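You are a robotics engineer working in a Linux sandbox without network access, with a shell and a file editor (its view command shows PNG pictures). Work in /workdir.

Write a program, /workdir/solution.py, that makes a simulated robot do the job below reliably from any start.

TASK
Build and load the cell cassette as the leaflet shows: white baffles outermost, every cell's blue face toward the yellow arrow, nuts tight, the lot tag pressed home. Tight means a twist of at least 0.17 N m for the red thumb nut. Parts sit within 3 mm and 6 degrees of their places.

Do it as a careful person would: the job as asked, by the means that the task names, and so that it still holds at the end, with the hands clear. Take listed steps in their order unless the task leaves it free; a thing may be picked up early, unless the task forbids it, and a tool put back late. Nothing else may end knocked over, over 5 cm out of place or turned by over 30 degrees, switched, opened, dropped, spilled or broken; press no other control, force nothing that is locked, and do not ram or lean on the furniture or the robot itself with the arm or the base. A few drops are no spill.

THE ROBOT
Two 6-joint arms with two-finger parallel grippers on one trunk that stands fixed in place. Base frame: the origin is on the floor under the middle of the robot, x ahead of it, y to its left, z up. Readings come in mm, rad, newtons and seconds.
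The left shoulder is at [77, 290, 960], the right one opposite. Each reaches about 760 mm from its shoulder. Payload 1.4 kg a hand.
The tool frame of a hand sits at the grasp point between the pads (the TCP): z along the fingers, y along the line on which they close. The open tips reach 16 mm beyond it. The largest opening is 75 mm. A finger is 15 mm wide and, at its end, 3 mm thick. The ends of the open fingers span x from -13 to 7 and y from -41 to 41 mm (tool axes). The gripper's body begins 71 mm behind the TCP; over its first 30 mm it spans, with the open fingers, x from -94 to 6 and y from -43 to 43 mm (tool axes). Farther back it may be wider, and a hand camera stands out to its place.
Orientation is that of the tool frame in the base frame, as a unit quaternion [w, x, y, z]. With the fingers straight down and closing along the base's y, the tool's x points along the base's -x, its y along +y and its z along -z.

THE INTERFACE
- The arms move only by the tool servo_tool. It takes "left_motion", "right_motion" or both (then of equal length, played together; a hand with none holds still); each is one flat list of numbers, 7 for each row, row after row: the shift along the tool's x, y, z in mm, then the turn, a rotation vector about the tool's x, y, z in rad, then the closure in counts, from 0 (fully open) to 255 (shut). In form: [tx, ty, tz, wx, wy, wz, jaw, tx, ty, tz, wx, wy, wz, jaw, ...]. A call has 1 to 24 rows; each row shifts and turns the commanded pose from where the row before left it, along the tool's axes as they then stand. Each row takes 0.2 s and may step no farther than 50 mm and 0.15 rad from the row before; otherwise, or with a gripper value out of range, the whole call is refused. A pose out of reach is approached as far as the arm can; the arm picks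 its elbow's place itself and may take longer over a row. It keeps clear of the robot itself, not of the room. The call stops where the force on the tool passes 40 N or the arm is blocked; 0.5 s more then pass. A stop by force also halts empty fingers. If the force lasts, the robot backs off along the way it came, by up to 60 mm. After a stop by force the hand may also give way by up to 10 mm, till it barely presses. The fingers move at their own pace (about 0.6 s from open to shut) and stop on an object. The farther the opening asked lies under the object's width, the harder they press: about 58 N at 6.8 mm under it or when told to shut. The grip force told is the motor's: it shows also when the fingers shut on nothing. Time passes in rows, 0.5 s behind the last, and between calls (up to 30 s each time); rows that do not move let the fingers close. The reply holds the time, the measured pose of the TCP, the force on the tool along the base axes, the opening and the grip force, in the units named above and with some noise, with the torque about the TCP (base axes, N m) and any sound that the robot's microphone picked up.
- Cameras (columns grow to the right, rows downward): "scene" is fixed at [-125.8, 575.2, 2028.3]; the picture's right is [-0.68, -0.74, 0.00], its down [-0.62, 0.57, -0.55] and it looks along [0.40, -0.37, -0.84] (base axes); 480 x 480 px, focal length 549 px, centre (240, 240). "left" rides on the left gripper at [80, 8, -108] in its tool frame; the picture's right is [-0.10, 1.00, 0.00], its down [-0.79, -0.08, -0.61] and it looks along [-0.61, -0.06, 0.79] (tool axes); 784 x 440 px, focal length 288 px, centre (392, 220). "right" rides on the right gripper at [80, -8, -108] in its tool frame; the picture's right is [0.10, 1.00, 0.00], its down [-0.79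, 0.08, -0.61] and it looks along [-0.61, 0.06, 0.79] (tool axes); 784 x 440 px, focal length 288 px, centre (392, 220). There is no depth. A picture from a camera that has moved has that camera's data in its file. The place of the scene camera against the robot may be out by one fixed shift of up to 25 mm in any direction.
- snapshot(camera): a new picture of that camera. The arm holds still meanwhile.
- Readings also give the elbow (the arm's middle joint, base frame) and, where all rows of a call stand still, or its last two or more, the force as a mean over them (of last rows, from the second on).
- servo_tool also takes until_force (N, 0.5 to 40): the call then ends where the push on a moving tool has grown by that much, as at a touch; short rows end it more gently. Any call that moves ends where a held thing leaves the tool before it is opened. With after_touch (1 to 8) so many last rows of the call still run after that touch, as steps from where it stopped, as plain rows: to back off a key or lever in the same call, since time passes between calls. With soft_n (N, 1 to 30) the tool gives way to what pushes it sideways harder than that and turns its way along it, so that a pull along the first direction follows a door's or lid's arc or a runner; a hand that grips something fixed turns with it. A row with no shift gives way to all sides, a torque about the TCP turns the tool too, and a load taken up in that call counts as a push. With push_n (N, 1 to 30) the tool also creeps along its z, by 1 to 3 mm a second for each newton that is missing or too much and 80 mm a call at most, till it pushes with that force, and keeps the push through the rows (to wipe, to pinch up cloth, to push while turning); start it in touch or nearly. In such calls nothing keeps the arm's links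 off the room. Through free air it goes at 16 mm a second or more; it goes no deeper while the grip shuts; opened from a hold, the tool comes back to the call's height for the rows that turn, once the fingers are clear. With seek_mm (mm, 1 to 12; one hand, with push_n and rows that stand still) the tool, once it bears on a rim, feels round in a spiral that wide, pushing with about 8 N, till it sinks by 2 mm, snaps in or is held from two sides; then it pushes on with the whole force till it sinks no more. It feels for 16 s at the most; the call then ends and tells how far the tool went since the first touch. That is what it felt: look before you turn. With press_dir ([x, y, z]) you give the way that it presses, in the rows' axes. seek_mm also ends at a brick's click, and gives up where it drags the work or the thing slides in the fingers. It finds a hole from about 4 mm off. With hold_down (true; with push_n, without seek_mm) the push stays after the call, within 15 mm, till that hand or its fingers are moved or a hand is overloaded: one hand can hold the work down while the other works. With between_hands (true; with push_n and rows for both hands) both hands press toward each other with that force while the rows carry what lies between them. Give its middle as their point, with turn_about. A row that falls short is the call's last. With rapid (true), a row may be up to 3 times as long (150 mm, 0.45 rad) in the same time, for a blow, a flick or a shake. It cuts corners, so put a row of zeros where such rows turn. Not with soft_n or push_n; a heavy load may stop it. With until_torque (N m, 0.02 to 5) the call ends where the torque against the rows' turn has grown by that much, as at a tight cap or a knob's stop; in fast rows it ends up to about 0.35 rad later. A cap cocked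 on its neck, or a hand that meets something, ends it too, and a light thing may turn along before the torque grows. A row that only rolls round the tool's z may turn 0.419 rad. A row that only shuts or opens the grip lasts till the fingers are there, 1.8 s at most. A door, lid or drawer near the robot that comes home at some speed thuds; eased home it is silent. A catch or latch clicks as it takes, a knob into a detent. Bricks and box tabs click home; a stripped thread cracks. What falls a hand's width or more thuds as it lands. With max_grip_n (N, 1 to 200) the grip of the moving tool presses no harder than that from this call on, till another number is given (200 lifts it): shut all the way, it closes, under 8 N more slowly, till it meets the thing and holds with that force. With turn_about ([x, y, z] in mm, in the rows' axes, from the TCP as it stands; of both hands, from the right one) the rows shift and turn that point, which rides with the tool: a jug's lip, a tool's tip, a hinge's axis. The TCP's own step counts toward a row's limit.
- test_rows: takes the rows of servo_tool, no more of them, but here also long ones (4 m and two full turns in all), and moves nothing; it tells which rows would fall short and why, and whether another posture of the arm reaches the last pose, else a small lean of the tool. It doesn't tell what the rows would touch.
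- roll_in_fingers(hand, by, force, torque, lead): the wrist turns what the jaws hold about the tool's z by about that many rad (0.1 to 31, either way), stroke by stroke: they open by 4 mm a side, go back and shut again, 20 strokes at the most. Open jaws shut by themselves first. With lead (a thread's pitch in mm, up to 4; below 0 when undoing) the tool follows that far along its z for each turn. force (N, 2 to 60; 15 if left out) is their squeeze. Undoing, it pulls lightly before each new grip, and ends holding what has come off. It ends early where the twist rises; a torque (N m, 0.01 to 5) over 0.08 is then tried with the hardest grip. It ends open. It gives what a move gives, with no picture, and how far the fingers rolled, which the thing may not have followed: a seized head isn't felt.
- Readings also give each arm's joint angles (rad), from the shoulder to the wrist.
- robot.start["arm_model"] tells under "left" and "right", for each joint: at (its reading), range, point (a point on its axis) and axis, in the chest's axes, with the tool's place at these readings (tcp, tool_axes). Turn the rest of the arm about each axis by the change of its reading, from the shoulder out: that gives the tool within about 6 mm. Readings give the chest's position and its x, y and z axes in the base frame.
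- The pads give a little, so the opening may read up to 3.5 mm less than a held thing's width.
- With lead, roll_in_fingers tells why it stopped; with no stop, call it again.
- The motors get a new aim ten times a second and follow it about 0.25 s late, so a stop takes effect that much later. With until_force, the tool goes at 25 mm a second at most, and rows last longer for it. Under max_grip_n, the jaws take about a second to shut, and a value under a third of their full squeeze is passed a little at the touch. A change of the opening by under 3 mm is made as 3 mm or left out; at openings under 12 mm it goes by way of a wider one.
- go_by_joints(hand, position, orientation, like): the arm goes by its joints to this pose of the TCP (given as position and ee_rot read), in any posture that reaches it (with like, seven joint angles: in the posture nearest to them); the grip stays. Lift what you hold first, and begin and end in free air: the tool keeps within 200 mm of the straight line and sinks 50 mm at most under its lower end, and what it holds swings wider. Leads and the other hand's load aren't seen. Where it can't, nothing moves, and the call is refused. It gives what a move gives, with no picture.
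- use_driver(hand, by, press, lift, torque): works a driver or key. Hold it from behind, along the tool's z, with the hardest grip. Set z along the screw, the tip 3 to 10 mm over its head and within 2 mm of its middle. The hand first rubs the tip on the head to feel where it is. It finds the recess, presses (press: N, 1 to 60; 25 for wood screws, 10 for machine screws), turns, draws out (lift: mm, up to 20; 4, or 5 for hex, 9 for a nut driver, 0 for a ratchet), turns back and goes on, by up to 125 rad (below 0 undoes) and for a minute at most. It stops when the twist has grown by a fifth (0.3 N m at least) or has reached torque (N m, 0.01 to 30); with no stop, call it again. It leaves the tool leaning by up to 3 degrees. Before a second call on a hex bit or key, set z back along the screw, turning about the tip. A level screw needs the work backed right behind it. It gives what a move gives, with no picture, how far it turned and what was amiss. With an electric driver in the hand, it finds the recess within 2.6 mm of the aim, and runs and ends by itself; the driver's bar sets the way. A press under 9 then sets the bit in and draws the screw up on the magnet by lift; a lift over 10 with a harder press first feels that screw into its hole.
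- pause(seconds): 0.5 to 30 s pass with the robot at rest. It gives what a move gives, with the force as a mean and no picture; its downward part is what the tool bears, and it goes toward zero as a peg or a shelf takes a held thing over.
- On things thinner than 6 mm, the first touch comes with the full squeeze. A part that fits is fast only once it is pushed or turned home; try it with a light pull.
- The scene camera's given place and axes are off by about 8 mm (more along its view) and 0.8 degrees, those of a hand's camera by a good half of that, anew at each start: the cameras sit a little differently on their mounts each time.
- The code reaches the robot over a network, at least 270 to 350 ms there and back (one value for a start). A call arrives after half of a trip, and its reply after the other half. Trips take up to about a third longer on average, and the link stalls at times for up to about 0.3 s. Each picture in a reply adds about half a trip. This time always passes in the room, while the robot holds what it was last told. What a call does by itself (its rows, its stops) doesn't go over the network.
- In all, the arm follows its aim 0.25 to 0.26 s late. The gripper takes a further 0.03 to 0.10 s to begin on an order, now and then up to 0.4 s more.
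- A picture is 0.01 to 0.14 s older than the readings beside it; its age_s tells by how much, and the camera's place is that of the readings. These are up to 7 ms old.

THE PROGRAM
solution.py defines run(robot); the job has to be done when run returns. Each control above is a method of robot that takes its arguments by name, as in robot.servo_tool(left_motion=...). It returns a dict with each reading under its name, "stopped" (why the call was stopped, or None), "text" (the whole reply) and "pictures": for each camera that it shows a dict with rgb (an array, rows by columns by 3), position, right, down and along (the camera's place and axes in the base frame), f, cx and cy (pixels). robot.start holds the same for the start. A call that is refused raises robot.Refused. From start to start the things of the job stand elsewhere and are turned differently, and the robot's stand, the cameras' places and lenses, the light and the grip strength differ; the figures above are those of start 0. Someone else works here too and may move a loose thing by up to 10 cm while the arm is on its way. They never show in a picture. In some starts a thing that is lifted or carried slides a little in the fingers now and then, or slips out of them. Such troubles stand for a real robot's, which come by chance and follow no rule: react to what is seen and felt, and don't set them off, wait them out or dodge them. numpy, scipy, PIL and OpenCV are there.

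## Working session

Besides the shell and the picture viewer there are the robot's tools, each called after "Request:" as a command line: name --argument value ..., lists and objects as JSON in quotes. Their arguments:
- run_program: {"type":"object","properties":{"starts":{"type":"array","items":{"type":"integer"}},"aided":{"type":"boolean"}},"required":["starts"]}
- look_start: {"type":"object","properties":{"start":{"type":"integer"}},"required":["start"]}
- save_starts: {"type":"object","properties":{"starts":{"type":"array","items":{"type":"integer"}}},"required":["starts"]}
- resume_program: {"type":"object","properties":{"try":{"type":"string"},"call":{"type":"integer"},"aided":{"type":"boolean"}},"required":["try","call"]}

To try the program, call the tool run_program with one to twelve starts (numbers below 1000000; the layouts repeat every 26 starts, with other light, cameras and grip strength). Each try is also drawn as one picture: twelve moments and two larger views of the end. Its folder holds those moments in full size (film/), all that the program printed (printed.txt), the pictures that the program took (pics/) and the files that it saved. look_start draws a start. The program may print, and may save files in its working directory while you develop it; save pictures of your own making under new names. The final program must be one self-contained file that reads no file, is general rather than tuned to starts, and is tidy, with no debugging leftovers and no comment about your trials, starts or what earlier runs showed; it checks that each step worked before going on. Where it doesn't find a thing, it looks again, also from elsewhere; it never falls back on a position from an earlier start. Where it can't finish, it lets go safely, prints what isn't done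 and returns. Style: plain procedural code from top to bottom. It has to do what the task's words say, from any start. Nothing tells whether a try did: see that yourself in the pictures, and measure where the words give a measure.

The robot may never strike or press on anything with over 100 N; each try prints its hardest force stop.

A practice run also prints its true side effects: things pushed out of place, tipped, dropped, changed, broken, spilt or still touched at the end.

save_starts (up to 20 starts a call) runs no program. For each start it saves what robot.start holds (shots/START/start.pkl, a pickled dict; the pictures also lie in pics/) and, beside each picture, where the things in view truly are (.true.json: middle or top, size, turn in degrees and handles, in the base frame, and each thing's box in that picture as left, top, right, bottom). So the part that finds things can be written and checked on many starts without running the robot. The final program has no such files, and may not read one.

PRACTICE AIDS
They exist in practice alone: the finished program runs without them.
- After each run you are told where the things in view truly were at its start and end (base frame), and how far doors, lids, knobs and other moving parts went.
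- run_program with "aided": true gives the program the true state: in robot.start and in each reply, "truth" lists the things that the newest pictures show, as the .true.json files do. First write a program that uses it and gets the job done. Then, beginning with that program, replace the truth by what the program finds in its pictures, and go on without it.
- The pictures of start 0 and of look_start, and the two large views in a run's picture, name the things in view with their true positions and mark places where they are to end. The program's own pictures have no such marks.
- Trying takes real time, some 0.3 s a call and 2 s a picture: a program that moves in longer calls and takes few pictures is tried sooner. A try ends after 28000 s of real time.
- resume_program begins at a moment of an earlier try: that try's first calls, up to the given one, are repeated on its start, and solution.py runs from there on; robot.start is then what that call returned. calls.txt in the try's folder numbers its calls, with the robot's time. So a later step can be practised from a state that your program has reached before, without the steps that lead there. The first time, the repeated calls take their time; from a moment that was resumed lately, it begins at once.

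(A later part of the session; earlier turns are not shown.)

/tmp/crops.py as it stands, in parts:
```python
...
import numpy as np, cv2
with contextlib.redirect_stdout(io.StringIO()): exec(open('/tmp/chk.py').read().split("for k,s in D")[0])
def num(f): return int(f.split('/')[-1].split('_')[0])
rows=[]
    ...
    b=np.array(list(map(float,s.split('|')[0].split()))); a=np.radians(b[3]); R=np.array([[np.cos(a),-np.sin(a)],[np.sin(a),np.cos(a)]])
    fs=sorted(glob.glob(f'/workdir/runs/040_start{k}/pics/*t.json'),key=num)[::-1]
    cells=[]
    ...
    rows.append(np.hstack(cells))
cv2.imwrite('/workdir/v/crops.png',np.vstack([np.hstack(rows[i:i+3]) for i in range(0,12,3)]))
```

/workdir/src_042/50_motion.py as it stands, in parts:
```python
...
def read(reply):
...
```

View /workdir/runs/042_start189/film.png

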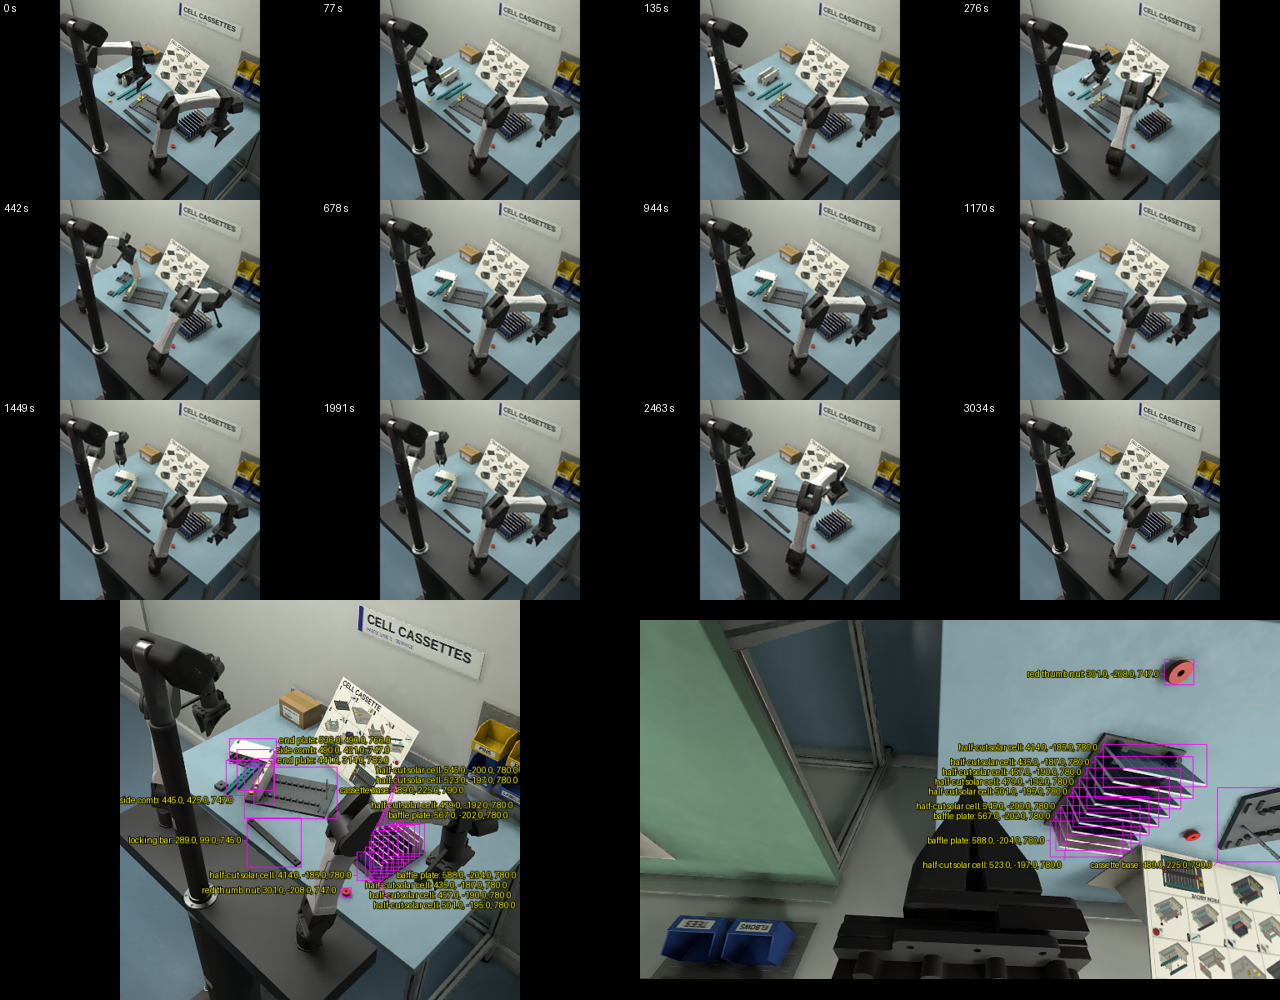

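```bash
cd /workdir && export OMP_NUM_THREADS=1 OPENBLAS_NUM_THREADS=1 && python - <<'E'
s=open('/tmp/chk.py').read()
head,rest=s.split('D={',1); rest=rest.split('}\n',1)[1]
D='''
181:"389 75 790 -77|419 -48 783 -76;365 174 783 -77|457 78 801 104;327 48 801 -76|414 -22 782 -166;372 149 782 -167|407 -1 782 -167;390 63 782 -167;398 42 782 -167;383 105 782 -167;404 21 782 -167;386 84 782 -167;377 127 782 -167|392 62 821 103|366 174 833 0",
183:"458 -27 790 -88|455 75 783 -88;461 -154 783 -88|525 -37 801 92;391 -40 801 -88|456 49 782 1;460 -127 782 -178|459 -39 782 -178;461 -105 782 -178;459 -17 782 -178;459 -61 782 -178;455 27 782 -179;460 -83 782 -178;458 5 782 -178|458 -39 821 -88|461 -154 833 0",
185:"469 71 790 -79|492 -54 783 -80;450 171 783 -79|405 47 801 -79;536 71 801 101|488 -27 782 -169;455 145 782 -169|479 16 782 -169;484 -6 782 -169;468 81 782 -170;474 37 782 -169;458 124 782 -170;462 102 782 -170;472 59 782 -170|471 58 821 100|492 -53 833 0",
187:"403 -36 790 -90|403 66 783 -90;404 -163 783 -90|470 -47 801 90;337 -48 801 -90|403 -136 782 -180;401 40 782 0|402 -114 782 -180;403 -26 782 -180;403 -70 782 -180;404 -92 782 -180;403 18 782 -180;403 -48 782 -180;403 -4 782 -180|403 -48 821 90|402 65 833 0",
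191:"494 53 790 -90|494 -74 783 -90;495 154 783 -90|428 40 801 -90;561 40 801 90|496 -48 782 -180;495 129 782 180|494 40 782 -180;495 -3 782 -180;495 19 782 180;493 106 782 -180;492 -26 782 -180;494 62 782 180;496 85 782 180|494 39 821 90|494 154 833 0",
193:"410 11 790 -97|395 -115 783 -96;422 112 783 -97|343 7 801 -97;475 -9 801 83|398 -89 782 -7;419 86 782 173|411 20 782 173;418 64 782 173;409 -1 782 173;414 42 782 173;401 -67 782 173;404 -45 782 173;405 -24 782 173|408 -2 821 83|422 111 833 0",
195:"402 114 790 -75|376 212 783 -75;434 -9 783 -75|340 85 801 -75;469 119 801 105|428 17 782 -165;383 187 782 -165|409 80 782 -165;403 101 782 -165;415 60 782 -165;397 122 782 -165;386 165 782 -165;392 144 782 -165;420 37 782 -165|405 101 821 105|376 212 833 0",
197:"487 126 790 -72|527 5 783 -72;456 223 783 -72|555 136 801 108;428 94 801 -72|520 31 782 -162;465 198 782 18|507 73 782 -162;479 157 782 -162;493 115 782 -162;486 135 782 -162;499 93 782 -162;469 177 782 -162;514 52 782 -162|491 113 821 -72|527 6 833 0",
199:"361 65 790 90|361 192 783 -90;360 -36 783 -90|428 77 801 90;294 78 801 -90|359 -10 782 179;360 166 782 180|360 143 782 0;362 121 782 0;361 100 782 0;359 12 782 0;359 34 782 0;362 78 782 0;361 56 782 0|361 77 821 -91|362 192 833 0",
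201:"480 -104 790 175|352 -93 783 175;580 -113 783 175|460 -169 801 -5;472 -36 801 175|379 -94 782 85;554 -109 782 85|400 -96 782 85;422 -97 782 85;510 -105 782 85;444 -99 782 85;489 -103 782 85;466 -101 782 85;533 -110 782 85|467 -104 821 -5|353 -93 833 0",
203:"483 55 790 -86|476 156 783 -86;492 -71 783 -86|551 48 801 94;418 38 801 -86|492 -45 782 -176;480 131 782 -176|483 65 782 -176;491 -23 782 -176;482 87 782 -176;486 43 782 -176;481 109 782 -176;488 -1 782 -176;487 21 782 -176|484 41 821 94|476 156 833 0"'''
open('/tmp/chk42.py','w').write(head+'D={'+D+'}\n'+rest)
c=open('/tmp/crops.py').read().replace('/tmp/chk.py','/tmp/chk42.py').replace('040_start','042_start').replace("cv2.imwrite(","rows.append(rows[0]*0)\ncv2.imwrite(")
open('/tmp/crops42.py','w').write(c)
E
python /tmp/chk42.py; python /tmp/crops42.py; awk 'NR<=260' runs/042_start189/calls.txt | cut -c1-110 | sed -n '60,200p'
```

```text
181 worst mm [1.6 0.8 2.7 2.7 0.3 0.7] slots ok True cell yaw err 0.0
183 worst mm [1.4 2.5 1.8 1.7 1.1 1.4] slots ok True cell yaw err 1.0
185 worst mm [1.3 1.9 1.2 1.7 0.5 1.4] slots ok True cell yaw err 1.0
187 worst mm [1.  2.1 2.2 1.4 1.  1. ] slots ok True cell yaw err 0.0
191 worst mm [1.  0.5 2.  2.2 1.  0. ] slots ok True cell yaw err 0.0
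193 worst mm [0.8 1.2 0.6 1.6 0.4 0.4] slots ok True cell yaw err 0.0
195 worst mm [0.9 1.4 0.7 2.8 0.6 0.5] slots ok True cell yaw err 0.0
197 worst mm [1.  2.  2.1 2.8 0.6 1.1] slots ok True cell yaw err 0.0
199 worst mm [1.  1.1 2.  2.  1.  1. ] slots ok True cell yaw err 0.0
201 worst mm [1.5 1.3 1.7 2.4 1.1 0.5] slots ok True cell yaw err 0.0
203 worst mm [0.7 1.5 2.5 2.6 1.  0.3] slots ok True cell yaw err 0.0
--- refined frame
181 worst plate 2.2  across 0.8  along 2.0
183 worst plate 1.7  across 0.8  along 1.5
185 worst plate 1.3  across 0.9  along 1.2
187 worst plate 1.7  across 0.8  along 1.5
191 worst plate 2.2  across 1.1  along 2.1
193 worst plate 1.8  across 1.0  along 1.7
195 worst plate 2.6  across 1.4  along 2.6
197 worst plate 2.3  across 1.0  along 2.3
199 worst plate 1.8  across 0.9  along 1.8
201 worst plate 2.4  across 1.1  along 2.1
203 worst plate 2.6  across 1.0  along 2.5
std [0.52 1.34] hist along [ 1  7  6  9  7  9 14 14 11 13  8  0]
60 161.6 s servo_tool
61 161.9 s snapshot
62 165.7 s servo_tool
63 168.2 s servo_tool
64 170.6 s servo_tool
65 171.0 s snapshot
66 175.7 s servo_tool
67 176.1 s snapshot
68 179.1 s servo_tool
69 180.1 s servo_tool
70 180.4 s snapshot
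71 183.4 s servo_tool
72 184.4 s servo_tool
73 186.5 s servo_tool
74 187.5 s servo_tool
75 189.8 s servo_tool
76 190.8 s servo_tool
77 191.2 s snapshot
78 192.3 s snapshot
79 194.8 s servo_tool
80 195.8 s servo_tool
81 197.4 s servo_tool
82 199.8 s servo_tool
83 200.2 s snapshot
84 205.7 s servo_tool
85 206.1 s snapshot
86 208.5 s servo_tool
87 211.0 s servo_tool
88 211.3 s snapshot
89 214.5 s servo_tool
90 215.9 s servo_tool
91 217.7 s servo_tool
92 218.8 s servo_tool
93 220.4 s servo_tool
94 221.5 s servo_tool
95 223.6 s servo_tool
96 224.6 s servo_tool
97 226.0 s servo_tool
98 227.1 s servo_tool
99 228.5 s servo_tool
100 230.6 s servo_tool
101 231.0 s snapshot
102 232.1 s snapshot
103 242.2 s servo_tool
104 242.5 s snapshot
105 244.9 s servo_tool
106 247.4 s servo_tool
107 249.8 s servo_tool
108 250.2 s snapshot
109 252.9 s servo_tool
110 254.4 s servo_tool
111 256.5 s servo_tool
112 256.8 s snapshot
113 263.2 s servo_tool
114 264.5 s servo_tool
115 269.4 s servo_tool
116 269.8 s snapshot
117 276.5 s servo_tool
118 278.4 s servo_tool
119 278.7 s snapshot
120 282.0 s servo_tool
121 284.5 s servo_tool
122 286.9 s servo_tool
123 287.3 s snapshot
124 290.0 s servo_tool
125 291.8 s servo_tool
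126 293.7 s servo_tool
127 295.6 s servo_tool
128 297.5 s servo_tool
129 299.4 s servo_tool
130 301.3 s servo_tool
131 303.2 s servo_tool
132 305.1 s servo_tool
133 306.2 s servo_tool
134 306.6 s snapshot
135 309.1 s servo_tool
136 310.1 s servo_tool
137 311.6 s servo_tool
138 313.7 s servo_tool
139 314.0 s snapshot
140 319.2 s servo_tool
141 319.6 s snapshot
142 322.0 s servo_tool
143 324.5 s servo_tool
144 326.9 s servo_tool
145 327.2 s snapshot
146 330.0 s servo_tool
147 331.4 s servo_tool
148 332.9 s servo_tool
149 334.9 s servo_tool
150 335.3 s snapshot
151 342.3 s servo_tool
152 344.1 s servo_tool
153 350.0 s servo_tool
154 350.4 s snapshot
155 356.4 s servo_tool
156 356.7 s snapshot
157 360.6 s servo_tool
158 363.0 s servo_tool
159 365.4 s servo_tool
160 365.8 s snapshot
161 369.2 s servo_tool
162 371.7 s servo_tool
163 374.1 s servo_tool
164 374.5 s snapshot
165 378.1 s servo_tool
166 380.6 s servo_tool
167 383.0 s servo_tool
168 383.4 s snapshot
169 386.1 s servo_tool
170 386.5 s snapshot
171 393.7 s servo_tool
172 394.0 s snapshot
173 399.0 s servo_tool
174 401.5 s servo_tool
175 403.9 s servo_tool
176 404.2 s snapshot
177 408.2 s servo_tool
178 410.7 s servo_tool
179 413.2 s servo_tool
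180 413.5 s snapshot
181 417.4 s servo_tool
182 419.9 s servo_tool
183 422.5 s servo_tool
184 422.9 s snapshot
185 426.3 s servo_tool
186 428.8 s servo_tool
187 431.2 s servo_tool
188 434.1 s servo_tool
189 435.2 s servo_tool
190 435.5 s snapshot
191 442.3 s servo_tool
192 444.0 s servo_tool
193 445.1 s servo_tool
194 445.4 s snapshot
195 451.5 s servo_tool
196 451.8 s snapshot
197 457.2 s servo_tool
198 457.6 s snapshot
199 466.0 s servo_tool
200 467.2 s servo_tool
```

View /workdir/v/crops.png

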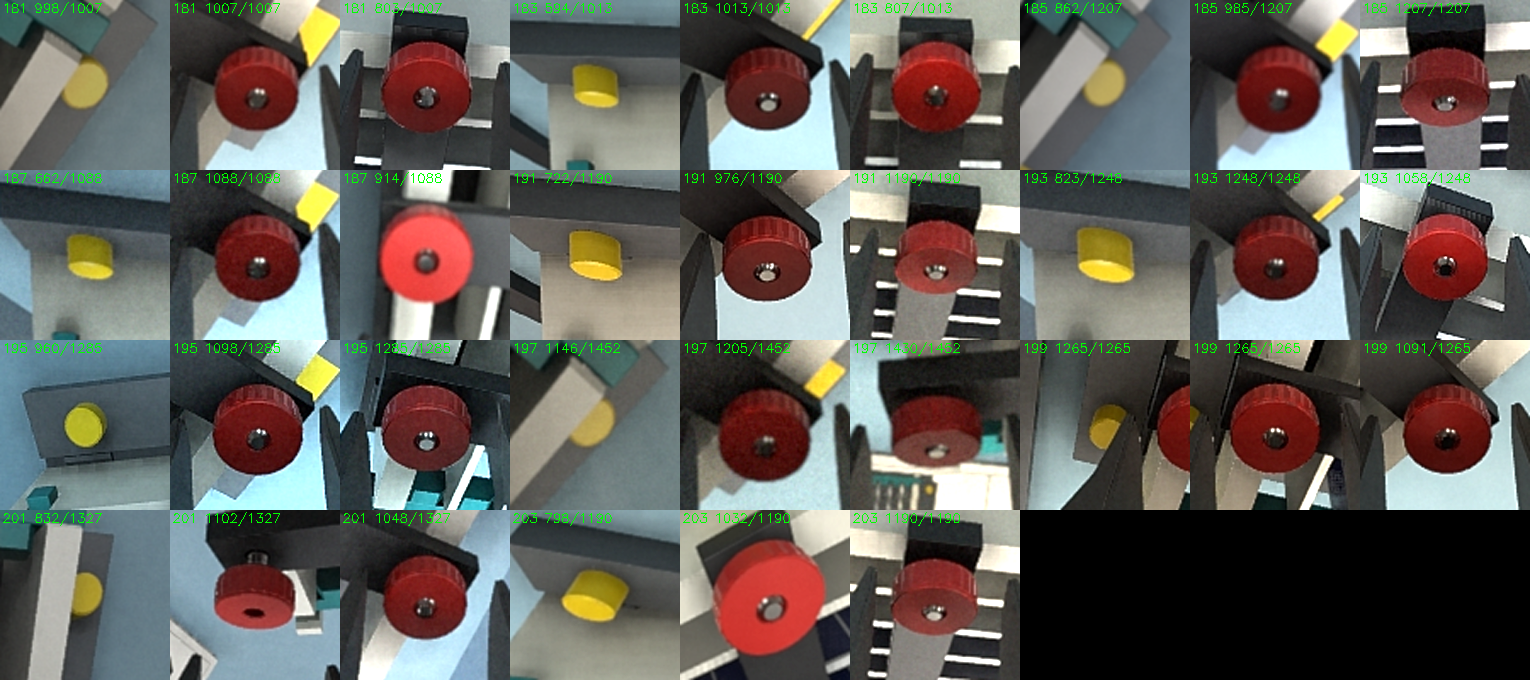

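```bash
cd /workdir && cat mont.py | head -30; ls runs/042_start189/pics/*.png | sed 's/.*\///' | sort -n | sed -n '55,110p' | tr '\n' ' '; echo; ls runs/042_start201/pics/*.png | sed 's/.*\///' | sort -n | tail -22 | tr '\n' ' '; ls runs/042_start189/film; sed -n '200,260p' runs/042_start189/calls.txt | tr '\n' ';'
```

```text
import sys
from PIL import Image, ImageDraw
def mont(files,out,cols=2,scale=1.0,rot=0):
    ims=[]
    for f in files:
        im=Image.open(f).convert('RGB')
        if rot: im=im.rotate(rot)
        if scale!=1: im=im.resize((int(im.width*scale),int(im.height*scale)),Image.LANCZOS)
        ImageDraw.Draw(im).text((3,3),f.split('/')[-1],fill=(255,255,0)); ims.append(im)
    w=max(i.width for i in ims);h=max(i.height for i in ims)
    W=Image.new('RGB',(w*cols,h*((len(ims)+cols-1)//cols)))
    for j,im in enumerate(ims): W.paste(im,((j%cols)*w,(j//cols)*h))
    W.save(out)
if __name__=='__main__':
    mont(sys.argv[5:],sys.argv[1],int(sys.argv[2]),float(sys.argv[3]),int(sys.argv[4]))
225_left.png 230_left.png 232_right.png 234_right.png 240_left.png 241_right.png 243_right.png 249_left.png 255_left.png 260_left.png 262_left.png 264_left.png 266_left.png 269_left.png 271_left.png 274_right.png 276_right.png 279_right.png 281_right.png 284_left.png 286_left.png 289_left.png 291_left.png 293_left.png 295_left.png 299_right.png 301_right.png 303_right.png 305_right.png 309_left.png 311_left.png 313_left.png 315_left.png 318_left.png 320_left.png 323_right.png 325_right.png 328_right.png 330_right.png 333_left.png 335_left.png 337_left.png 340_left.png 342_left.png 344_left.png 347_right.png 349_right.png 352_right.png 354_right.png 357_left.png 359_left.png 361_left.png 363_left.png 366_left.png 368_left.png 371_right.png 
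1148_right.png 1157_right.png 1166_right.png 1174_right.png 1182_right.png 1191_right.png 1198_right.png 1205_right.png 1214_right.png 1224_right.png 1233_right.png 1242_right.png 1250_right.png 1258_right.png 1266_right.png 1273_right.png 1283_right.png 1291_right.png 1298_right.png 1307_right.png 1320_right.png 1327_right.png 00_0s.png
01_77s.png
02_135s.png
03_276s.png
04_442s.png
05_678s.png
06_944s.png
07_1170s.png
08_1449s.png
09_1991s.png
10_2463s.png
11_3034s.png
200 467.2 s servo_tool;201 468.8 s servo_tool;202 469.9 s servo_tool;203 470.2 s snapshot;204 471.7 s snapshot;205 477.3 s servo_tool;206 477.7 s snapshot;207 486.2 s servo_tool;208 489.4 s servo_tool;209 491.1 s servo_tool;210 492.1 s servo_tool;211 492.4 s snapshot;212 495.8 s servo_tool;213 496.9 s servo_tool;214 498.4 s servo_tool;215 500.7 s servo_tool;216 502.6 s servo_tool;217 503.0 s snapshot;218 512.9 s servo_tool;219 515.2 s servo_tool;220 517.2 s servo_tool;221 517.6 s snapshot;222 524.7 s servo_tool;223 525.0 s snapshot;224 532.1 s servo_tool;225 532.4 s snapshot;226 538.4 s servo_tool;227 538.7 s snapshot;228 545.6 s servo_tool;229 545.9 s snapshot;230 553.6 s servo_tool;231 554.0 s snapshot;232 559.6 s servo_tool;233 563.8 s servo_tool;234 564.1 s snapshot;235 570.5 s servo_tool;236 570.8 s snapshot;237 577.4 s servo_tool;238 577.8 s snapshot;239 584.0 s servo_tool;240 584.4 s snapshot;241 590.8 s servo_tool;242 593.4 s servo_tool;243 593.8 s snapshot;244 601.9 s servo_tool;245 602.2 s snapshot;246 610.3 s servo_tool;247 610.7 s snapshot;248 619.3 s servo_tool;249 619.6 s snapshot;250 627.7 s servo_tool;251 628.0 s snapshot;252 636.2 s servo_tool;253 636.5 s snapshot;254 643.3 s servo_tool;255 648.4 s servo_tool;256 648.8 s snapshot;257 656.7 s servo_tool;258 657.0 s snapshot;259 663.6 s servo_tool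;260 664.0 s snapshot;
```

```bash
cd /workdir && cat src/80_job.py src/75_arrange.py
```

```text
# ---------------------------------------------------------------- the job

def put_back(robot, hand, name):
    """Puts a held part back into the slot that it came from. Returns whether that is in reach."""
    holder, pose = home[name]

    def above(z):
        return shift(z=z) @ world(holder) @ pose @ inverse(local[name])

    if ease(hand, above(0), 44) <= 0:
        return False
    heights = [z for z in (72, 58, 44, 26) if ease(hand, above(z)) > 0]
    travel(robot, hand, above(heights[0]))
    for z in heights:
        check_hold(robot, hand, holder)
        arrive(robot, hand, above(z), 0.8, 3)
    lower(robot, hand, name, inverse(world("base")) @ world(holder) @ pose)
    release(robot, hand, holder, pose)
    return True


def put_away(robot, hand):
    """Frees a hand: what it holds goes back to its slot or down on the table, if need be by way of the other hand."""
    name = held[hand]
    if name in home and held_as_usual(name) and put_back(robot, hand, name):
        return
    how, sides = as_held(name, HANDLING[kind(name)]), range(len(RESTS[kind(name)]))
    way = next(filter(None, (plan_stopover(name, how, (), False, side) for side in sides)), None)
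    if way or held_as_usual(name) or not any(pass_on(robot, hand) for _ in range(5)):
        set_down(robot, hand, way[2] if way else nearest_clearing(hand))
    else:
        put_away(robot, OTHER[hand])


def empty_hands(robot):
    for hand in list(held):
        put_away(robot, hand)


def check_seat(robot, hand, name, seat):
    """Counts a part as mounted if it is seen in its seat. A tag that is not in its hole has fallen."""
    if not in_seat(name, seat):
        look_from_side(robot, hand, name)
    if in_seat(name, seat):
        mounted[name] = seat
        if not HANDLING[kind(name)]["depth"]:
            put(name, "base", seat @ shift(*misses(name, seat).mean(0)[:2]), spread((0.4, 0.4, 0.15), 0.3))
    elif name == "tag" and (has_toppled() or norm(misses(name, seat)[0, :2]) > 6):
        lose(name)


def transfer(robot, name, hand, hold, seat):
    note("TRANSFER", name, hand, seat[:3, 3], (world(name) @ hold)[:3, 2])
    if hand not in held:
        pick(robot, hand, name, hold, HANDLING[kind(name)])
    if not insert(robot, hand, name, seat):
        put_away(robot, hand)
    elif release(robot, hand, "base", shift(z=max(0, height(name, seat))) @ seat):
        check_seat(robot, hand, name, seat)


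def fasten(robot, name):
    """Presses the tag home or tightens a nut. Returns whether the part is finished."""
    if name == "tag":
        return press_home(robot)
    return kind(name) != "nut" or tighten(robot, name, *best_stroke(world(name)))


def nearest_seat(name):
    return min(seats(name).reshape(-1, 4, 4), key=lambda seat: stride(world("base") @ seat, world(name)))


def miss_part(name):
    """Notes that a part has slipped out. If it was over a seat or its own slot, it will be sought there first."""
    places = [("base", shift(z=HANDLING[kind(name)]["depth"]) @ nearest_seat(name))] + [home.get(name)] * (name in home)
    for holder, pose in places:
        miss = offset(name, world(holder) @ pose)
        if norm(miss[:2]) < 6 and norm(miss[3:]) < 0.3:
            put(name, holder, pose, spread(1.0, 0.7))
            astray.add(name)
            return
    lose(name)


def adopt(robot, name):
    """A fallen part that turns up in a seat belongs to the base from then on."""
    seat = nearest_seat(name)
    if world(name)[2, 2] > 0.97 and abs(misses(name, seat) - (0, 0, HANDLING[kind(name)]["depth"])).max() < 4:
        put(name, "base", inverse(world("base")) @ world(name), spread(1.0, 0.7))
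        check_seat(robot, state["view"]["hand"], name, seat)


def search_poses(name):
    """Hands and tool poses from which to look for a thing: first round its last place, then all over the table."""
    yield from itertools.islice(viewpoints(name, 130), 4 if name in fallen else 2)
    for hand, lookout in itertools.product(sorted(HANDS, key=lambda h: -SIDE[h] * world(name)[1, 3]), LOOKOUTS):
        yield hand, near_lookout(hand, lookout, 1)


def seek(robot, name):
    """Looks for a thing that has gone. A part that stands nowhere is taken to have fallen."""
    if parent[name] is not None:
        if inspect(robot, name):
            astray.discard(name)
            if parent[name] == "base":
                check_seat(robot, state["view"]["hand"], name, nearest_seat(name))
            return
        lose(name)
    records, last = [], world(name)
    for hand, tool in search_poses(name):
        park(robot, OTHER[hand])
        travel(robot, hand, tool)
        if look(robot, hand)[name]:
            return
        if name in fallen:
            records.append(unexplained(state["view"]))
            if len(records) > 1 and locate(name, records[-6:]):
                astray.discard(name)
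                if inspect(robot, name, needed=2 if len(records) < 5 else 1):
                    note("FOUND", name, middle(name), world(name)[2, :3])
                    adopt(robot, name)
                    return
                put(name, None, last)
                astray.add(name)
                records.append(unexplained(state["view"]))
    if kind(name) in RESTS:
        fallen.add(name)


def fetch_early(robot, name):
    """Moves a small part that the finished cassette would cut off, or nearly, to where it can be taken later."""
    for _ in range(5):
        if name in astray:
            seek(robot, name)
        with sparing(0.03):
            if parent[name] is not None or name in astray or graspable(name, built=True):
                return
        if not (stop_over(robot, name, onward=False) or turn_over(robot, name) or bring_into_reach(robot, name)):
            return


def recover(robot):
    """After a mishap: gives up what has slipped out, opens hands that carry nothing, and lifts the low ones."""
    for hand in HANDS:
        if hand in held and is_empty(hand):
            miss_part(held.pop(hand))
        if world(hand)[2, 3] < TABLE + (190 if hand in held else 110):
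            if hand not in held and closure[hand] == counts(0):
                set_jaws(robot, hand, opening[hand] + 14)
            rise = max([z for z in range(10, 101, 10) if ease(hand, shift(z=z) @ world(hand)) > 0], default=10)
            slide(robot, hand, shift(z=rise) @ world(hand))


def mount_next(robot, todo):
    """Mounts one of these parts, or does one thing toward that. Returns whether there was a way."""
    if todo == ["tag"] and not examine(robot, "tag"):
        return True
    way = choose(todo)
    if way:
        transfer(robot, *way)
    return bool(way) or make_way(robot, todo)


def rethink(reason, names):
    """With no way in sight: first allows the arms their whole reach, then has the loose parts sought afresh.

    Raises RuntimeError if none of that helps.
    """
    impasses.append(reason)
    if impasses.count(reason) > 4:
        raise RuntimeError(reason)
    if impasses.count(reason) % 2 == 0:
        for name in names:
            if parent[name] in (None, "base") and name not in mounted:
                lose(name)
    state["reserve"], state["tag reserve"] = 0.08, 0.0


def advance(robot, todo):
    """Does the next piece of work on the parts that a step of the leaflet still needs, a stray one first."""
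    lost = astray & {"base", *todo, *map(root, todo), *fallen}
    seated = [name for name in todo if name in mounted]
    lying = [name for name in todo if parent[name] == "base" or name in fallen and parent[name] is None]
    if set(held.values()) - set(todo):
        empty_hands(robot)
    elif lost:
        seek(robot, lost.pop())
    elif held:
        (hand, name), = held.items()
        way = held_as_usual(name) and choose([name])
        if way:
            transfer(robot, *way)
        elif not pass_on(robot, hand, held_as_usual(name)):
            put_away(robot, hand)
    elif seated:
        if (kind(seated[0]) == "nut" or seated == ["tag"] and not state["snapped"]) and not workable(seated):
            if not make_way(robot, seated):
                rethink("no way to fasten " + seated[0], seated)
        elif fasten(robot, seated[0]):
            done.add(seated[0])
    elif not any(mount_next(robot, names) for names in (lying, [name for name in todo if name not in lying]) if names):
        rethink("no way to mount " + todo[0], todo)


def attempt(robot, action, *arguments):
    """Does a piece of work. After a mishap, an arm that was nearly stretched is spared more of its reach."""
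    try:
        action(robot, *arguments)
    except LookupError as trouble:
        print("Trying again:", trouble)
        note("TROUBLE", trouble)
        stretched = min(leeway(joints[hand]) for hand in HANDS) < 0
        with contextlib.suppress(LookupError):
            recover(robot)
        state["reserve"] = min(state["reserve"] + 0.04 * stretched, 0.23)


def work(robot):
    wake(robot)
    survey(robot)
    checkpoint("survey")
    for step in STEPS:
        for name in 3 * SMALL * (step != ["tag"]):
            attempt(robot, fetch_early, name)
            attempt(robot, empty_hands)
        for _ in range(3 * (step == ["bar"])):
            attempt(robot, return_rack)
            attempt(robot, empty_hands)
        for _ in range(5 * len(step) + 25):
            todo = [name for name in step if name not in done]
            if todo:
                attempt(robot, advance, todo)
                checkpoint(todo[0])
        if not done.issuperset(step):
            raise RuntimeError("too many attempts")


def run(robot):
    try:
        work(robot)
    except (RuntimeError, LookupError) as trouble:
        print("Giving up:", trouble)
    for hand in HANDS:
        with contextlib.suppress(LookupError):
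            if hand in held:
                put_away(robot, hand)
            park(robot, hand)
    missing = [name for step in STEPS for name in step if name not in done]
    print("Not done: " + ", ".join(missing) if missing else "The cassette is built and loaded.")


# ---------------------------------------------------------------- making room and bringing things into reach

HANDLES = {
    "base": handling(10, 22, grasps(itertools.product((-77, -33, -11, 11, 33, 77), (-40, 40)), 12, (0, 180))),
    "rack": handling(10, 22, grasps(itertools.product((-77, -33, 33, 77), (-45.5, 45.5)), 13, (0, 180))
                     + grasps(itertools.product((-103, -101.5), (-45.5, 45.5)), 11, (0,), (45, 48, 51))
                     + grasps(itertools.product((103, 101.5), (-45.5, 45.5)), 11, (180,), (45, 48, 51))),
    "end plate": handling(12, 22, grasps(ALONG_PLATE, 50, (90, -90))),
}
UNDERSIDE = np.array([(95, 0, -110, 1), (-94, 0, -49, 1), (-94, 0, -240, 1)]).T


def stop_over(robot, name, avoid=(), onward=True, side=0, more_ways=()):
    """Moves a small part to a better spot on the table, if there is a way. Returns whether there was."""
    for how in [*ways_to_take(name), *more_ways]:
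        way = plan_stopover(name, how, avoid, onward, side)
        if way:
            note("STOPOVER", name, way[0], way[2][:2, 3], side)
            pick(robot, way[0], name, way[1], how)
            set_down(robot, way[0], way[2])
            return True
    return False


def turn_over(robot, name):
    """Begins to turn a part that lies the wrong way, if there is a way. Returns whether there was.

    A round part is put down on a better side. A long one is picked up, to be passed to the other hand.
    """
    if kind(name) in ROUND:
        now, upside_down = side_of(name), world(name)[2, 2] < -0.9
        for side in range(now - 1 if upside_down else 0, now + (now > 0)):
            for _ in range(12 if upside_down else 1):
                if stop_over(robot, name, (), False, side):
                    return True
                relabel(name, turn(Z, math.pi / 6 * upside_down))
        return False
    for how in ways_to_take(name) * (name in fallen):
        way = plan_handover(name, how, False)
        if way:
            pick(robot, way[0], name, way[1], how)
            return True
    return False


def nearness(name, poses):
    """For many poses of a part: the joints' leeway at its handiest grasp, below zero beyond reach."""
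    return np.max([ease(hand, poses[:, None] @ HANDLING[kind(name)]["grasps"]).max(1) for hand in HANDS], 0)


def random_pull(name, hand):
    """A pull at a part, roughly toward the shoulder: frames behind it at both ends that point backward, and its way."""
    lying, sides = level(name, world(name)), norm(np.diff(footprint(name, world(name))[:3], axis=0))
    half = max(0, sides[0] / 2 - 24)
    lever = lying[:2, 0] * rng.uniform(-half, half)
    course = math.atan2(*((60, 300 * SIDE[hand]) - lying[:2, 3] - lever)[::-1]) + rng.uniform(-1.1, 1.1)
    if half:
        course = heading(lying) + math.copysign(rng.uniform(1.1, 2.0), math.sin(course - heading(lying)))
    along, length = np.array([math.cos(course), math.sin(course)]), rng.uniform(30, 120)
    start = shift(*lying[:2, 3] + lever - (sides[1] / 2 + 13) * along, TABLE + 2.5) @ turn(Z, course + math.pi)
    square = np.array([-lever[1], lever[0]])
    spin = square @ along / (lever @ lever + half ** 2 / 3 + 20)
    moves = np.outer(np.linspace(0, length, 6), np.r_[along - spin * square, spin]) + (*lying[:2, 3], heading(lying))
    return start, shift(*along * (length + 11)) @ start, level_poses(*moves.T) @ inverse(lying) @ world(name)


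def rakes(hand, name):
    """What a hand can pull a part with: a stick or, as None, its fingers; the grasp; the tool's pose in the pull's frame.

    Both stand steeply behind the part. The last item is the extra cost.
    """
    sticks = list(held.values()) or [other for other in ("bar", "comb 1", "comb 2")
                                     if other in lying_about(name) and graspable(other)][:1]
    yaws = [0] if kind(name) in ROUND else [0, -0.4, 0.4, -0.8, 0.8]
    for yaw, slant in itertools.product(yaws, (0.76, 0.9, 1.05, 1.25)):
        tip = turn(Z, yaw) @ shift(12 / math.tan(slant)) @ turn(Y, slant)
        if not held:
            yield None, None, tip @ turn(Y, math.pi / 2) @ shift(-7.3, 0, -14.6), 0
        for stick in sticks * (OTHER[hand] not in held):
            hold = inverse(local[stick]) if held else LIKE_A_PEN[0]
            yield stick, hold, tip @ shift(-shape[stick]["high"][0]) @ turn(Z, math.pi * (hold[0, 3] > 0)) @ hold, 1


def plan_rake(name):
    """The pull that brings a part best into reach, or None.

    Returns the stick, the hand, the grasp, the tool's poses at both ends of the pull and the part's new pose.
    """
    options, found = [], []
    for hand in HANDS:
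        starts, ends, ways = map(np.array, zip(*(random_pull(name, hand) for _ in range(500))))
        gain = nearness(name, np.r_[world(name)[None], ways[:, -1]]).clip(None, 0.4)
        for stick, hold, tool, extra in rakes(hand, name):
            spare = np.minimum(ease(hand, starts @ tool, 25), ease(hand, ends @ tool, 25))
< truncated lines 348-349 >
...k, hand, hold, starts[k] @ tool, ends[k] @ tool, ways[k])
                        for k in np.flatnonzero((spare > 0.02) & (gain[1:] > min(gain[0] + 0.03, 0.39)))]
    for _, stick, hand, hold, start, end, way in sorted(options, key=lambda option: option[0])[:4000]:
        gaps = apart(footprint(name, way)[:, None],
                     np.array([footprint(other, world(other)) for other in lying_about(name) if other != stick]))
        room, points = room_for(hand, name, stick), carry(inverse(hold), shape[stick]["skin"]) if stick else TIP
        if (gaps >= np.minimum(gaps[0], 14)).all() and all(
                gap(carry(shift(z=4) @ pose, points), room) > 6 and has_room(hand, pose, 25 if stick else 12, room)
                for pose in [start] + between(start, end, 4)):
            found.append((stick, hand, hold, start, end, way[-1]))
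            with supposing(name, way[-1], [stick] * bool(stick)):
                if graspable(name):
                    return found[-1]
            if len(found) > 20:
                break
    return found[0] if found else None


def plan_nudge(name):
    """A push with the fingertips, in any direction, after which a part that is hemmed in can be grasped, or None.

    Returns the same as plan_rake.
    """
    if (world(name) - grounded(name))[2, 3] > 4:
        return None
    patch, *others = (footprint(thing, world(thing)) for thing in [name] + lying_about(name))
    tools, costs = map(np.array, zip(*grasps([(0, 0)], 2.5, range(0, 360, 15))))
    for length, course in itertools.product((45, 75, 110), rng.permutation(16) * math.pi / 8):
        along, sides = np.array([math.cos(course), math.sin(course)]), np.diff(patch[:3], axis=0)
        way = np.array([shift(*along * step) @ world(name) for step in np.linspace(0, length, 6)])
        patches = footprint(name, way)
        gaps = apart(patches[:, None], np.array(others))
        with supposing(name, way[-1]):
            if (gaps < np.minimum(gaps[0] - 2, 8)).any() or not on_safe_table(patches[-1]) or not graspable(name):
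                continue
        behind = 0.5 / abs(sides @ along / norm(sides) ** 2).max() + 16
        starts, ends = (shift(*patch.mean(0) + step * along, TABLE) @ tools for step in (-behind, length + 9 - behind))
        for hand in HANDS:
            spare, room = np.minimum(ease(hand, starts, 25), ease(hand, ends, 25)), room_for(hand, name)
            for k in np.argsort(costs + strain(spare)):
                if spare[k] > 0.05 and has_room(hand, starts[k], 12, room_for(hand)) \
                        and all(has_room(hand, pose, 12, room) for pose in between(starts[k], ends[k], 4)):
                    return None, hand, None, starts[k], ends[k], way[-1]
    return None


def fetch_stick(robot, hand, stick):
    """Has the other hand put a stick into this one like a pen. If need be, this one picks it up first."""
    how = HANDLING[kind(stick)]
    way = plan_handover(stick, how, True, hand) or plan_handover(stick, how, False)
    if way:
        pick(robot, way[0], stick, way[1], how)
    if hand in held:
        pass_on(robot, hand)
    if not (OTHER[hand] in held and pass_on(robot, OTHER[hand], True, hand)):
        raise LookupError("no way to fetch " + stick)


def rake(robot, name, planner):
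    """Slides a part that no grasp reaches with the fingers, the bar or a comb. Returns whether there was a way."""
    inspect(robot, name)
    for pulls in range(7):
        draws = 0 if name in astray or graspable(name) else 5 if held else 1
        way = next(filter(None, (planner(name) for _ in range(draws))), None)
        if way is None:
            break
        stick, hand, hold, *tools, goal = way
        note("RAKE", name, stick, hand, tools[0][:3, 3], tools[0][:3, 2], tools[1][:2, 3], goal[:2, 3])
        if not stick:
            set_jaws(robot, hand, 12)
        elif hand not in held:
            fetch_stick(robot, hand, stick)
            continue
        travel(robot, hand, ABOVE @ tools[0])
        if stick:
            check_hold(robot, hand)
        else:
            expect(name, world(name), look(robot, hand, name))
        start, end = tools @ (inverse(local[stick] @ hold) if stick else shift(2, 0, 2))
        arrive(robot, hand, shift(z=14) @ start, 1.5, 2)
        put(name, None, goal)
        astray.add(name)
        for pose in (start, end, ABOVE @ end):
            slide(robot, hand, pose, 6)
        inspect(robot, name, 110)
        note("RAKED", name, name in astray, world(name)[:2, 3])
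    empty_hands(robot)
    return pulls > 0


def prospect(name, poses):
    """For many poses of the base or the rack: how scarce the grasps would be for all the work that is left."""
    def placed(part):
        return (poses @ inverse(world(name)) if root(part) == name else np.eye(4)[None]) @ world(part)

    total = np.zeros(len(poses))
    for step in STEPS:
        parts = [part for part in step if part not in done]
        if parts:
            how, places = HANDLING[kind(parts[0])], seats(parts[0])
            places = places[:, :1] if kind(parts[0]) == "nut" else places
            goals = placed("base")[:, None, None, None] @ places[:, :, None] @ how["grasps"]
            weights, share = np.exp(-how["costs"] / 2) / np.exp(-how["costs"] / 2).sum(), 0.002
            for hand in HANDS:
                off_table = (goals[..., 2, :] @ UNDERSIDE).min(-1) > TABLE + 4
                ends = ((ease(hand, goals, how["entry"] + 6) > 0.05) & off_table).any(2)
                starts = [ease(hand, placed(part)[:, None] @ how["grasps"], how["lift"]) > 0.05 for part in parts]
                starts = np.stack(np.broadcast_arrays(*starts), 1) | (parts[0] in SMALL)
                share = share + (starts * weights) @ np.swapaxes(ends, 1, 2)
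            total = total - np.log(share).mean((1, 2)) - np.log(share.max(2).min(1))
    return total


def courses(name, count, centre, scatter):
    """Random straight ways of a thing to places round the pose centre that only small parts obstruct.

    Returns the poses along each way and, for each small part, which ways it obstructs.
    """
    now = np.r_[world(name)[:2, 3], heading(world(name))]
    steps = np.r_[centre[:2, 3] - now[:2], wrap(heading(centre) - now[2])] \
        + rng.normal(size=(20 * count, 3)) * scatter * rng.uniform(0.2, 1, (20 * count, 1))
    ways = level_poses(*np.moveaxis(now + steps[:, None] * np.linspace(0, 1, 7)[:, None], -1, 0))
    patches, blocked = footprint(name, ways), {}
    free = on_safe_table(patches[:, -1], 10)
    for other in lying_about(name):
        gaps = apart(patches, footprint(other, world(other)))
        hit = gaps.min(1) < min(12, gaps[0, 0] - 0.5)
        if other in SMALL:
            blocked[other] = hit | (gaps[:, -1] < min(26, gaps[0, 0] - 0.5))
        else:
            free &= ~hit
    keep = np.flatnonzero(free)[:count]
    return ways[keep], {other: hit[keep] for other, hit in blocked.items()}


def best_handle(name, way, starts):
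    """By what, with which hand and with which grasp the base or the rack can be slid along a way, or None."""
    options = [(*found[:3], part) for part in starts for found in [plan(
        part, HANDLES[kind(part)], starts[part], way[-1:] @ inverse(world(name)) @ world(part), 22, name)] if found]
    if options:
        _, hand, hold, part = min(options, key=lambda option: option[0])
        return part, hand, hold
    return None


def best_course(name, ways, blocked, costs, limit, todo=()):
    """The cheapest way under a limit for which a hand has a handle; one that frees the parts todo is much cheaper.

    Returns the cost and, if there is one, the way with the parts to set aside, the handle, the hand and the grasp.
    """
    handles = [name] + [part for part in mounted if kind(part) == "end plate" and name == "base"]
    starts = {part: open_grasps(part, HANDLES[kind(part)]) for part in handles}
    movable = {other: hit.any() and graspable(other) for other, hit in blocked.items()}
    costs, best = costs + sum(blocked.values()), (limit, None)
    for k in np.argsort(costs)[:120]:
        blockers = [other for other in blocked if blocked[other][k]]
        if costs[k] - 6 * bool(todo) < best[0] and all(movable[other] for other in blockers):
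            with supposing(name, ways[k, -1], blockers):
                cost = costs[k] - 6 * (bool(todo) and workable(todo))
            handle = cost < best[0] and best_handle(name, ways[k], starts)
            if handle:
                note("course", name, costs[k], cost, ways[k, -1, :2, 3], heading(ways[k, -1]) / DEG, blockers, handle[:2])
                best = cost, (ways[k], blockers, *handle)
    return best


def workable(todo):
    """Whether one of these parts can be mounted or fastened as things stand, if need be by way of a stopover."""
    if todo[0] in mounted:
        return bool(plan_press() if todo[0] == "tag" else best_stroke(world(todo[0]))[0])
    how, places = HANDLING[kind(todo[0])], seats(todo[0]).reshape(-1, 4, 4)
    for name in todo:
        start = {hand: np.maximum(ease(hand, world(name) @ how["grasps"], how["lift"]), name in SMALL) for hand in HANDS}
        if plan_mounting(name, start, places):
            if plan_mounting(name, open_grasps(name, how), places):
                return True
            if name in SMALL and any(plan_stopover(name, way) for way in ways_to_take(name)):
                return True
    return False


def plan_drag(todo):
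    """The shift of the base or the rack that helps the work most, if possible one that frees these parts."""
    best = -0.3, None
    for name in ["base"] + ["rack"] * (parent[todo[0]] == "rack"):
        pose = world(name)
        ways, blocked = courses(name, 300, shift(-30) @ pose, (60, 70, 0.9 if name == "base" else 0.35))
        if len(ways):
            far = np.array([stride(pose, goal) for goal in ways[:, -1]])
            costs = prospect(name, ways[:, -1]) - prospect(name, pose[None]) + far / (150 if name == "base" else 40)
            found = best_course(name, ways, blocked, costs, best[0], todo)
            best = found if found[1] else best
    return best[1]


def drag(robot, way, blockers, handle, hand, hold):
    """Slides the base or the rack along a way, leading the soft joints by the force and torque that it takes."""
    name, how = root(handle), HANDLES[kind(handle)]
    for other in blockers:
        if not stop_over(robot, other, list(footprint(name, way, 14)), False):
            raise LookupError("no place for " + other)
    park(robot, OTHER[hand])
    grip(robot, hand, handle, hold, how)
    rider, pull, limit = inverse(world(name)) @ world(hand), np.zeros(3), np.array([15, 15, 1200])
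    steps = between(world(name), way[-1], int(stride(world(name), way[-1]) / 10) + 1)
    for k, pose in enumerate(steps + steps[-1:] * 5):
        tool = pose @ rider
        follow(robot, hand, [joints_for(hand, tool) + wind_up(hand, (*pull[:2], 0), (0, 0, pull[2]))], 12)
        miss = np.r_[(tool - world(hand))[:2, 3], heading(tool @ inverse(world(hand)))]
        note("drag", name, miss * (1, 1, 57), pull, offset(hand, tool)[2:5] * (1, 57, 57))
        if norm(miss[:2]) > 45 or (k >= len(steps) - 1 and norm(miss * (1, 1, 150)) < 4):
            break
        pull = (pull + miss * (0.18, 0.18, 4000)).clip(-limit, limit)
    bear(robot, hand)
    pose = world(hand) @ inverse(rider)
    put(name, None, on_table(*pose[:2, 3], heading(pose)))
    loosen_on_table(name, 5, 3)
    set_jaws(robot, hand, how["jaws"])
    back_off(robot, hand)
    if not (look(robot, hand, name)[name] or inspect(robot, name)):
        astray.add(name)
    note("DRAGGED", name, offset(name, way[-1]) * (1, 1, 1, 57, 57, 57), offset(name, pose) * (1, 1, 1, 57, 57, 57))


def return_rack(robot):
    """Slides the rack back to where it stood, if it had to be moved far."""
    miss = offset("rack", state["rack"])
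    if norm(miss[:2]) > 35 or abs(miss[5]) > 20 * DEG:
        ways, blocked = courses("rack", 200, state["rack"], (15, 15, 0.15))
        costs = np.array([stride(goal, state["rack"]) / 20 for goal in ways[:, -1]])
        course = best_course("rack", ways, blocked, costs, np.inf)[1]
        if course:
            drag(robot, *course)


def bring_into_reach(robot, name):
    """Rakes a part that no hand can grasp, or sets aside one that is in the way. Returns whether there was a way."""
    if graspable(name):
        return False
    others = [other for other in SMALL if parent[other] is None and other != name and graspable(other)]
    others.sort(key=lambda other: apart(*(footprint(n, world(n)) for n in (name, other))))
    for test in (graspable, plan_rake, plan_nudge):
        if test(name):
            return rake(robot, name, test)
        for other in others[:2]:
            with supposing(name, world(name), [other]):
                frees = test(name)
            if frees and stop_over(robot, other, [footprint(name, world(name), 90)], False):
                return True
    return False


def plan_parting(name, patch):
    """The shift of the base or the rack that best takes it away from a patch of the table, or None."""
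    pose = world(name)
    ways, blocked = courses(name, 300, pose, (70, 70, 0.3))
    if not len(ways) or apart(0.1 * patch + 0.9 * patch.mean(0), footprint(name, pose)) < -25:
        return None
    gained = np.minimum(apart(patch, footprint(name, ways[:, -1])), 50) - apart(patch, footprint(name, pose))
    far = np.array([stride(pose, goal) for goal in ways[:, -1]])
    return best_course(name, ways, blocked, far / 40 - gained / 10, -1)[1]


def clear_round(robot, name):
    """Moves the nearest neighbour away from a fallen part that is hemmed in. Returns whether there was a way."""
    patch, surroundings = (footprint(name, world(name), margin) for margin in (0, 90))
    gaps = {other: apart(patch, footprint(other, world(other))) for other in lying_about(name)}
    for other in sorted((other for other in gaps if gaps[other] < 30), key=gaps.get):
        course = other in ("base", "rack") and plan_parting(other, patch)
        if course:
            drag(robot, *course)
        if course or other in SMALL and stop_over(robot, other, [surroundings], False, 0, AT_THE_ENDS.get(kind(other), ())):
            note("CLEARED", name, other)
            astray.add(name)
            return True
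    return False


def make_way(robot, todo):
    """Does one thing toward making one of these parts workable. Returns whether there was a way."""
    loose = [name for name in todo if parent[name] is None]
    if any(name in SMALL and stop_over(robot, name) or turn_over(robot, name) for name in loose):
        return True
    if any(bring_into_reach(robot, name) for name in loose):
        return True
    if any(clear_round(robot, name) for name in loose if name in fallen and not graspable(name)):
        return True
    course = plan_drag(todo)
    if course:
        drag(robot, *course)
    return bool(course)
```

```bash
cd /workdir && R=runs/042_start189/pics; ls $R/*.png | sed 's/.*\///' | sort -n | sed -n '28,56p' | tr '\n' ' '; F=$(ls $R/*.png | sed 's/.*\///' | sort -n | awk -F_ '$1>=150 && $1<=232' | sed "s#^#$R/#"); python mont.py v/m189.png 4 0.5 180 $F; R=runs/042_start201/pics; python mont.py v/m201.png 2 0.7 0 $R/1298_right.png $R/1307_right.png $R/1320_right.png $R/1327_right.png
```

```text
100_right.png 106_left.png 108_left.png 112_left.png 126_left.png 127_right.png 130_left.png 134_left.png 139_left.png 143_left.png 147_right.png 151_left.png 163_left.png 169_left.png 171_left.png 176_left.png 181_left.png 186_left.png 188_right.png 192_left.png 197_left.png 201_left.png 203_left.png 206_left.png 210_left.png 214_left.png 219_left.png 225_left.png 230_left.png 
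```

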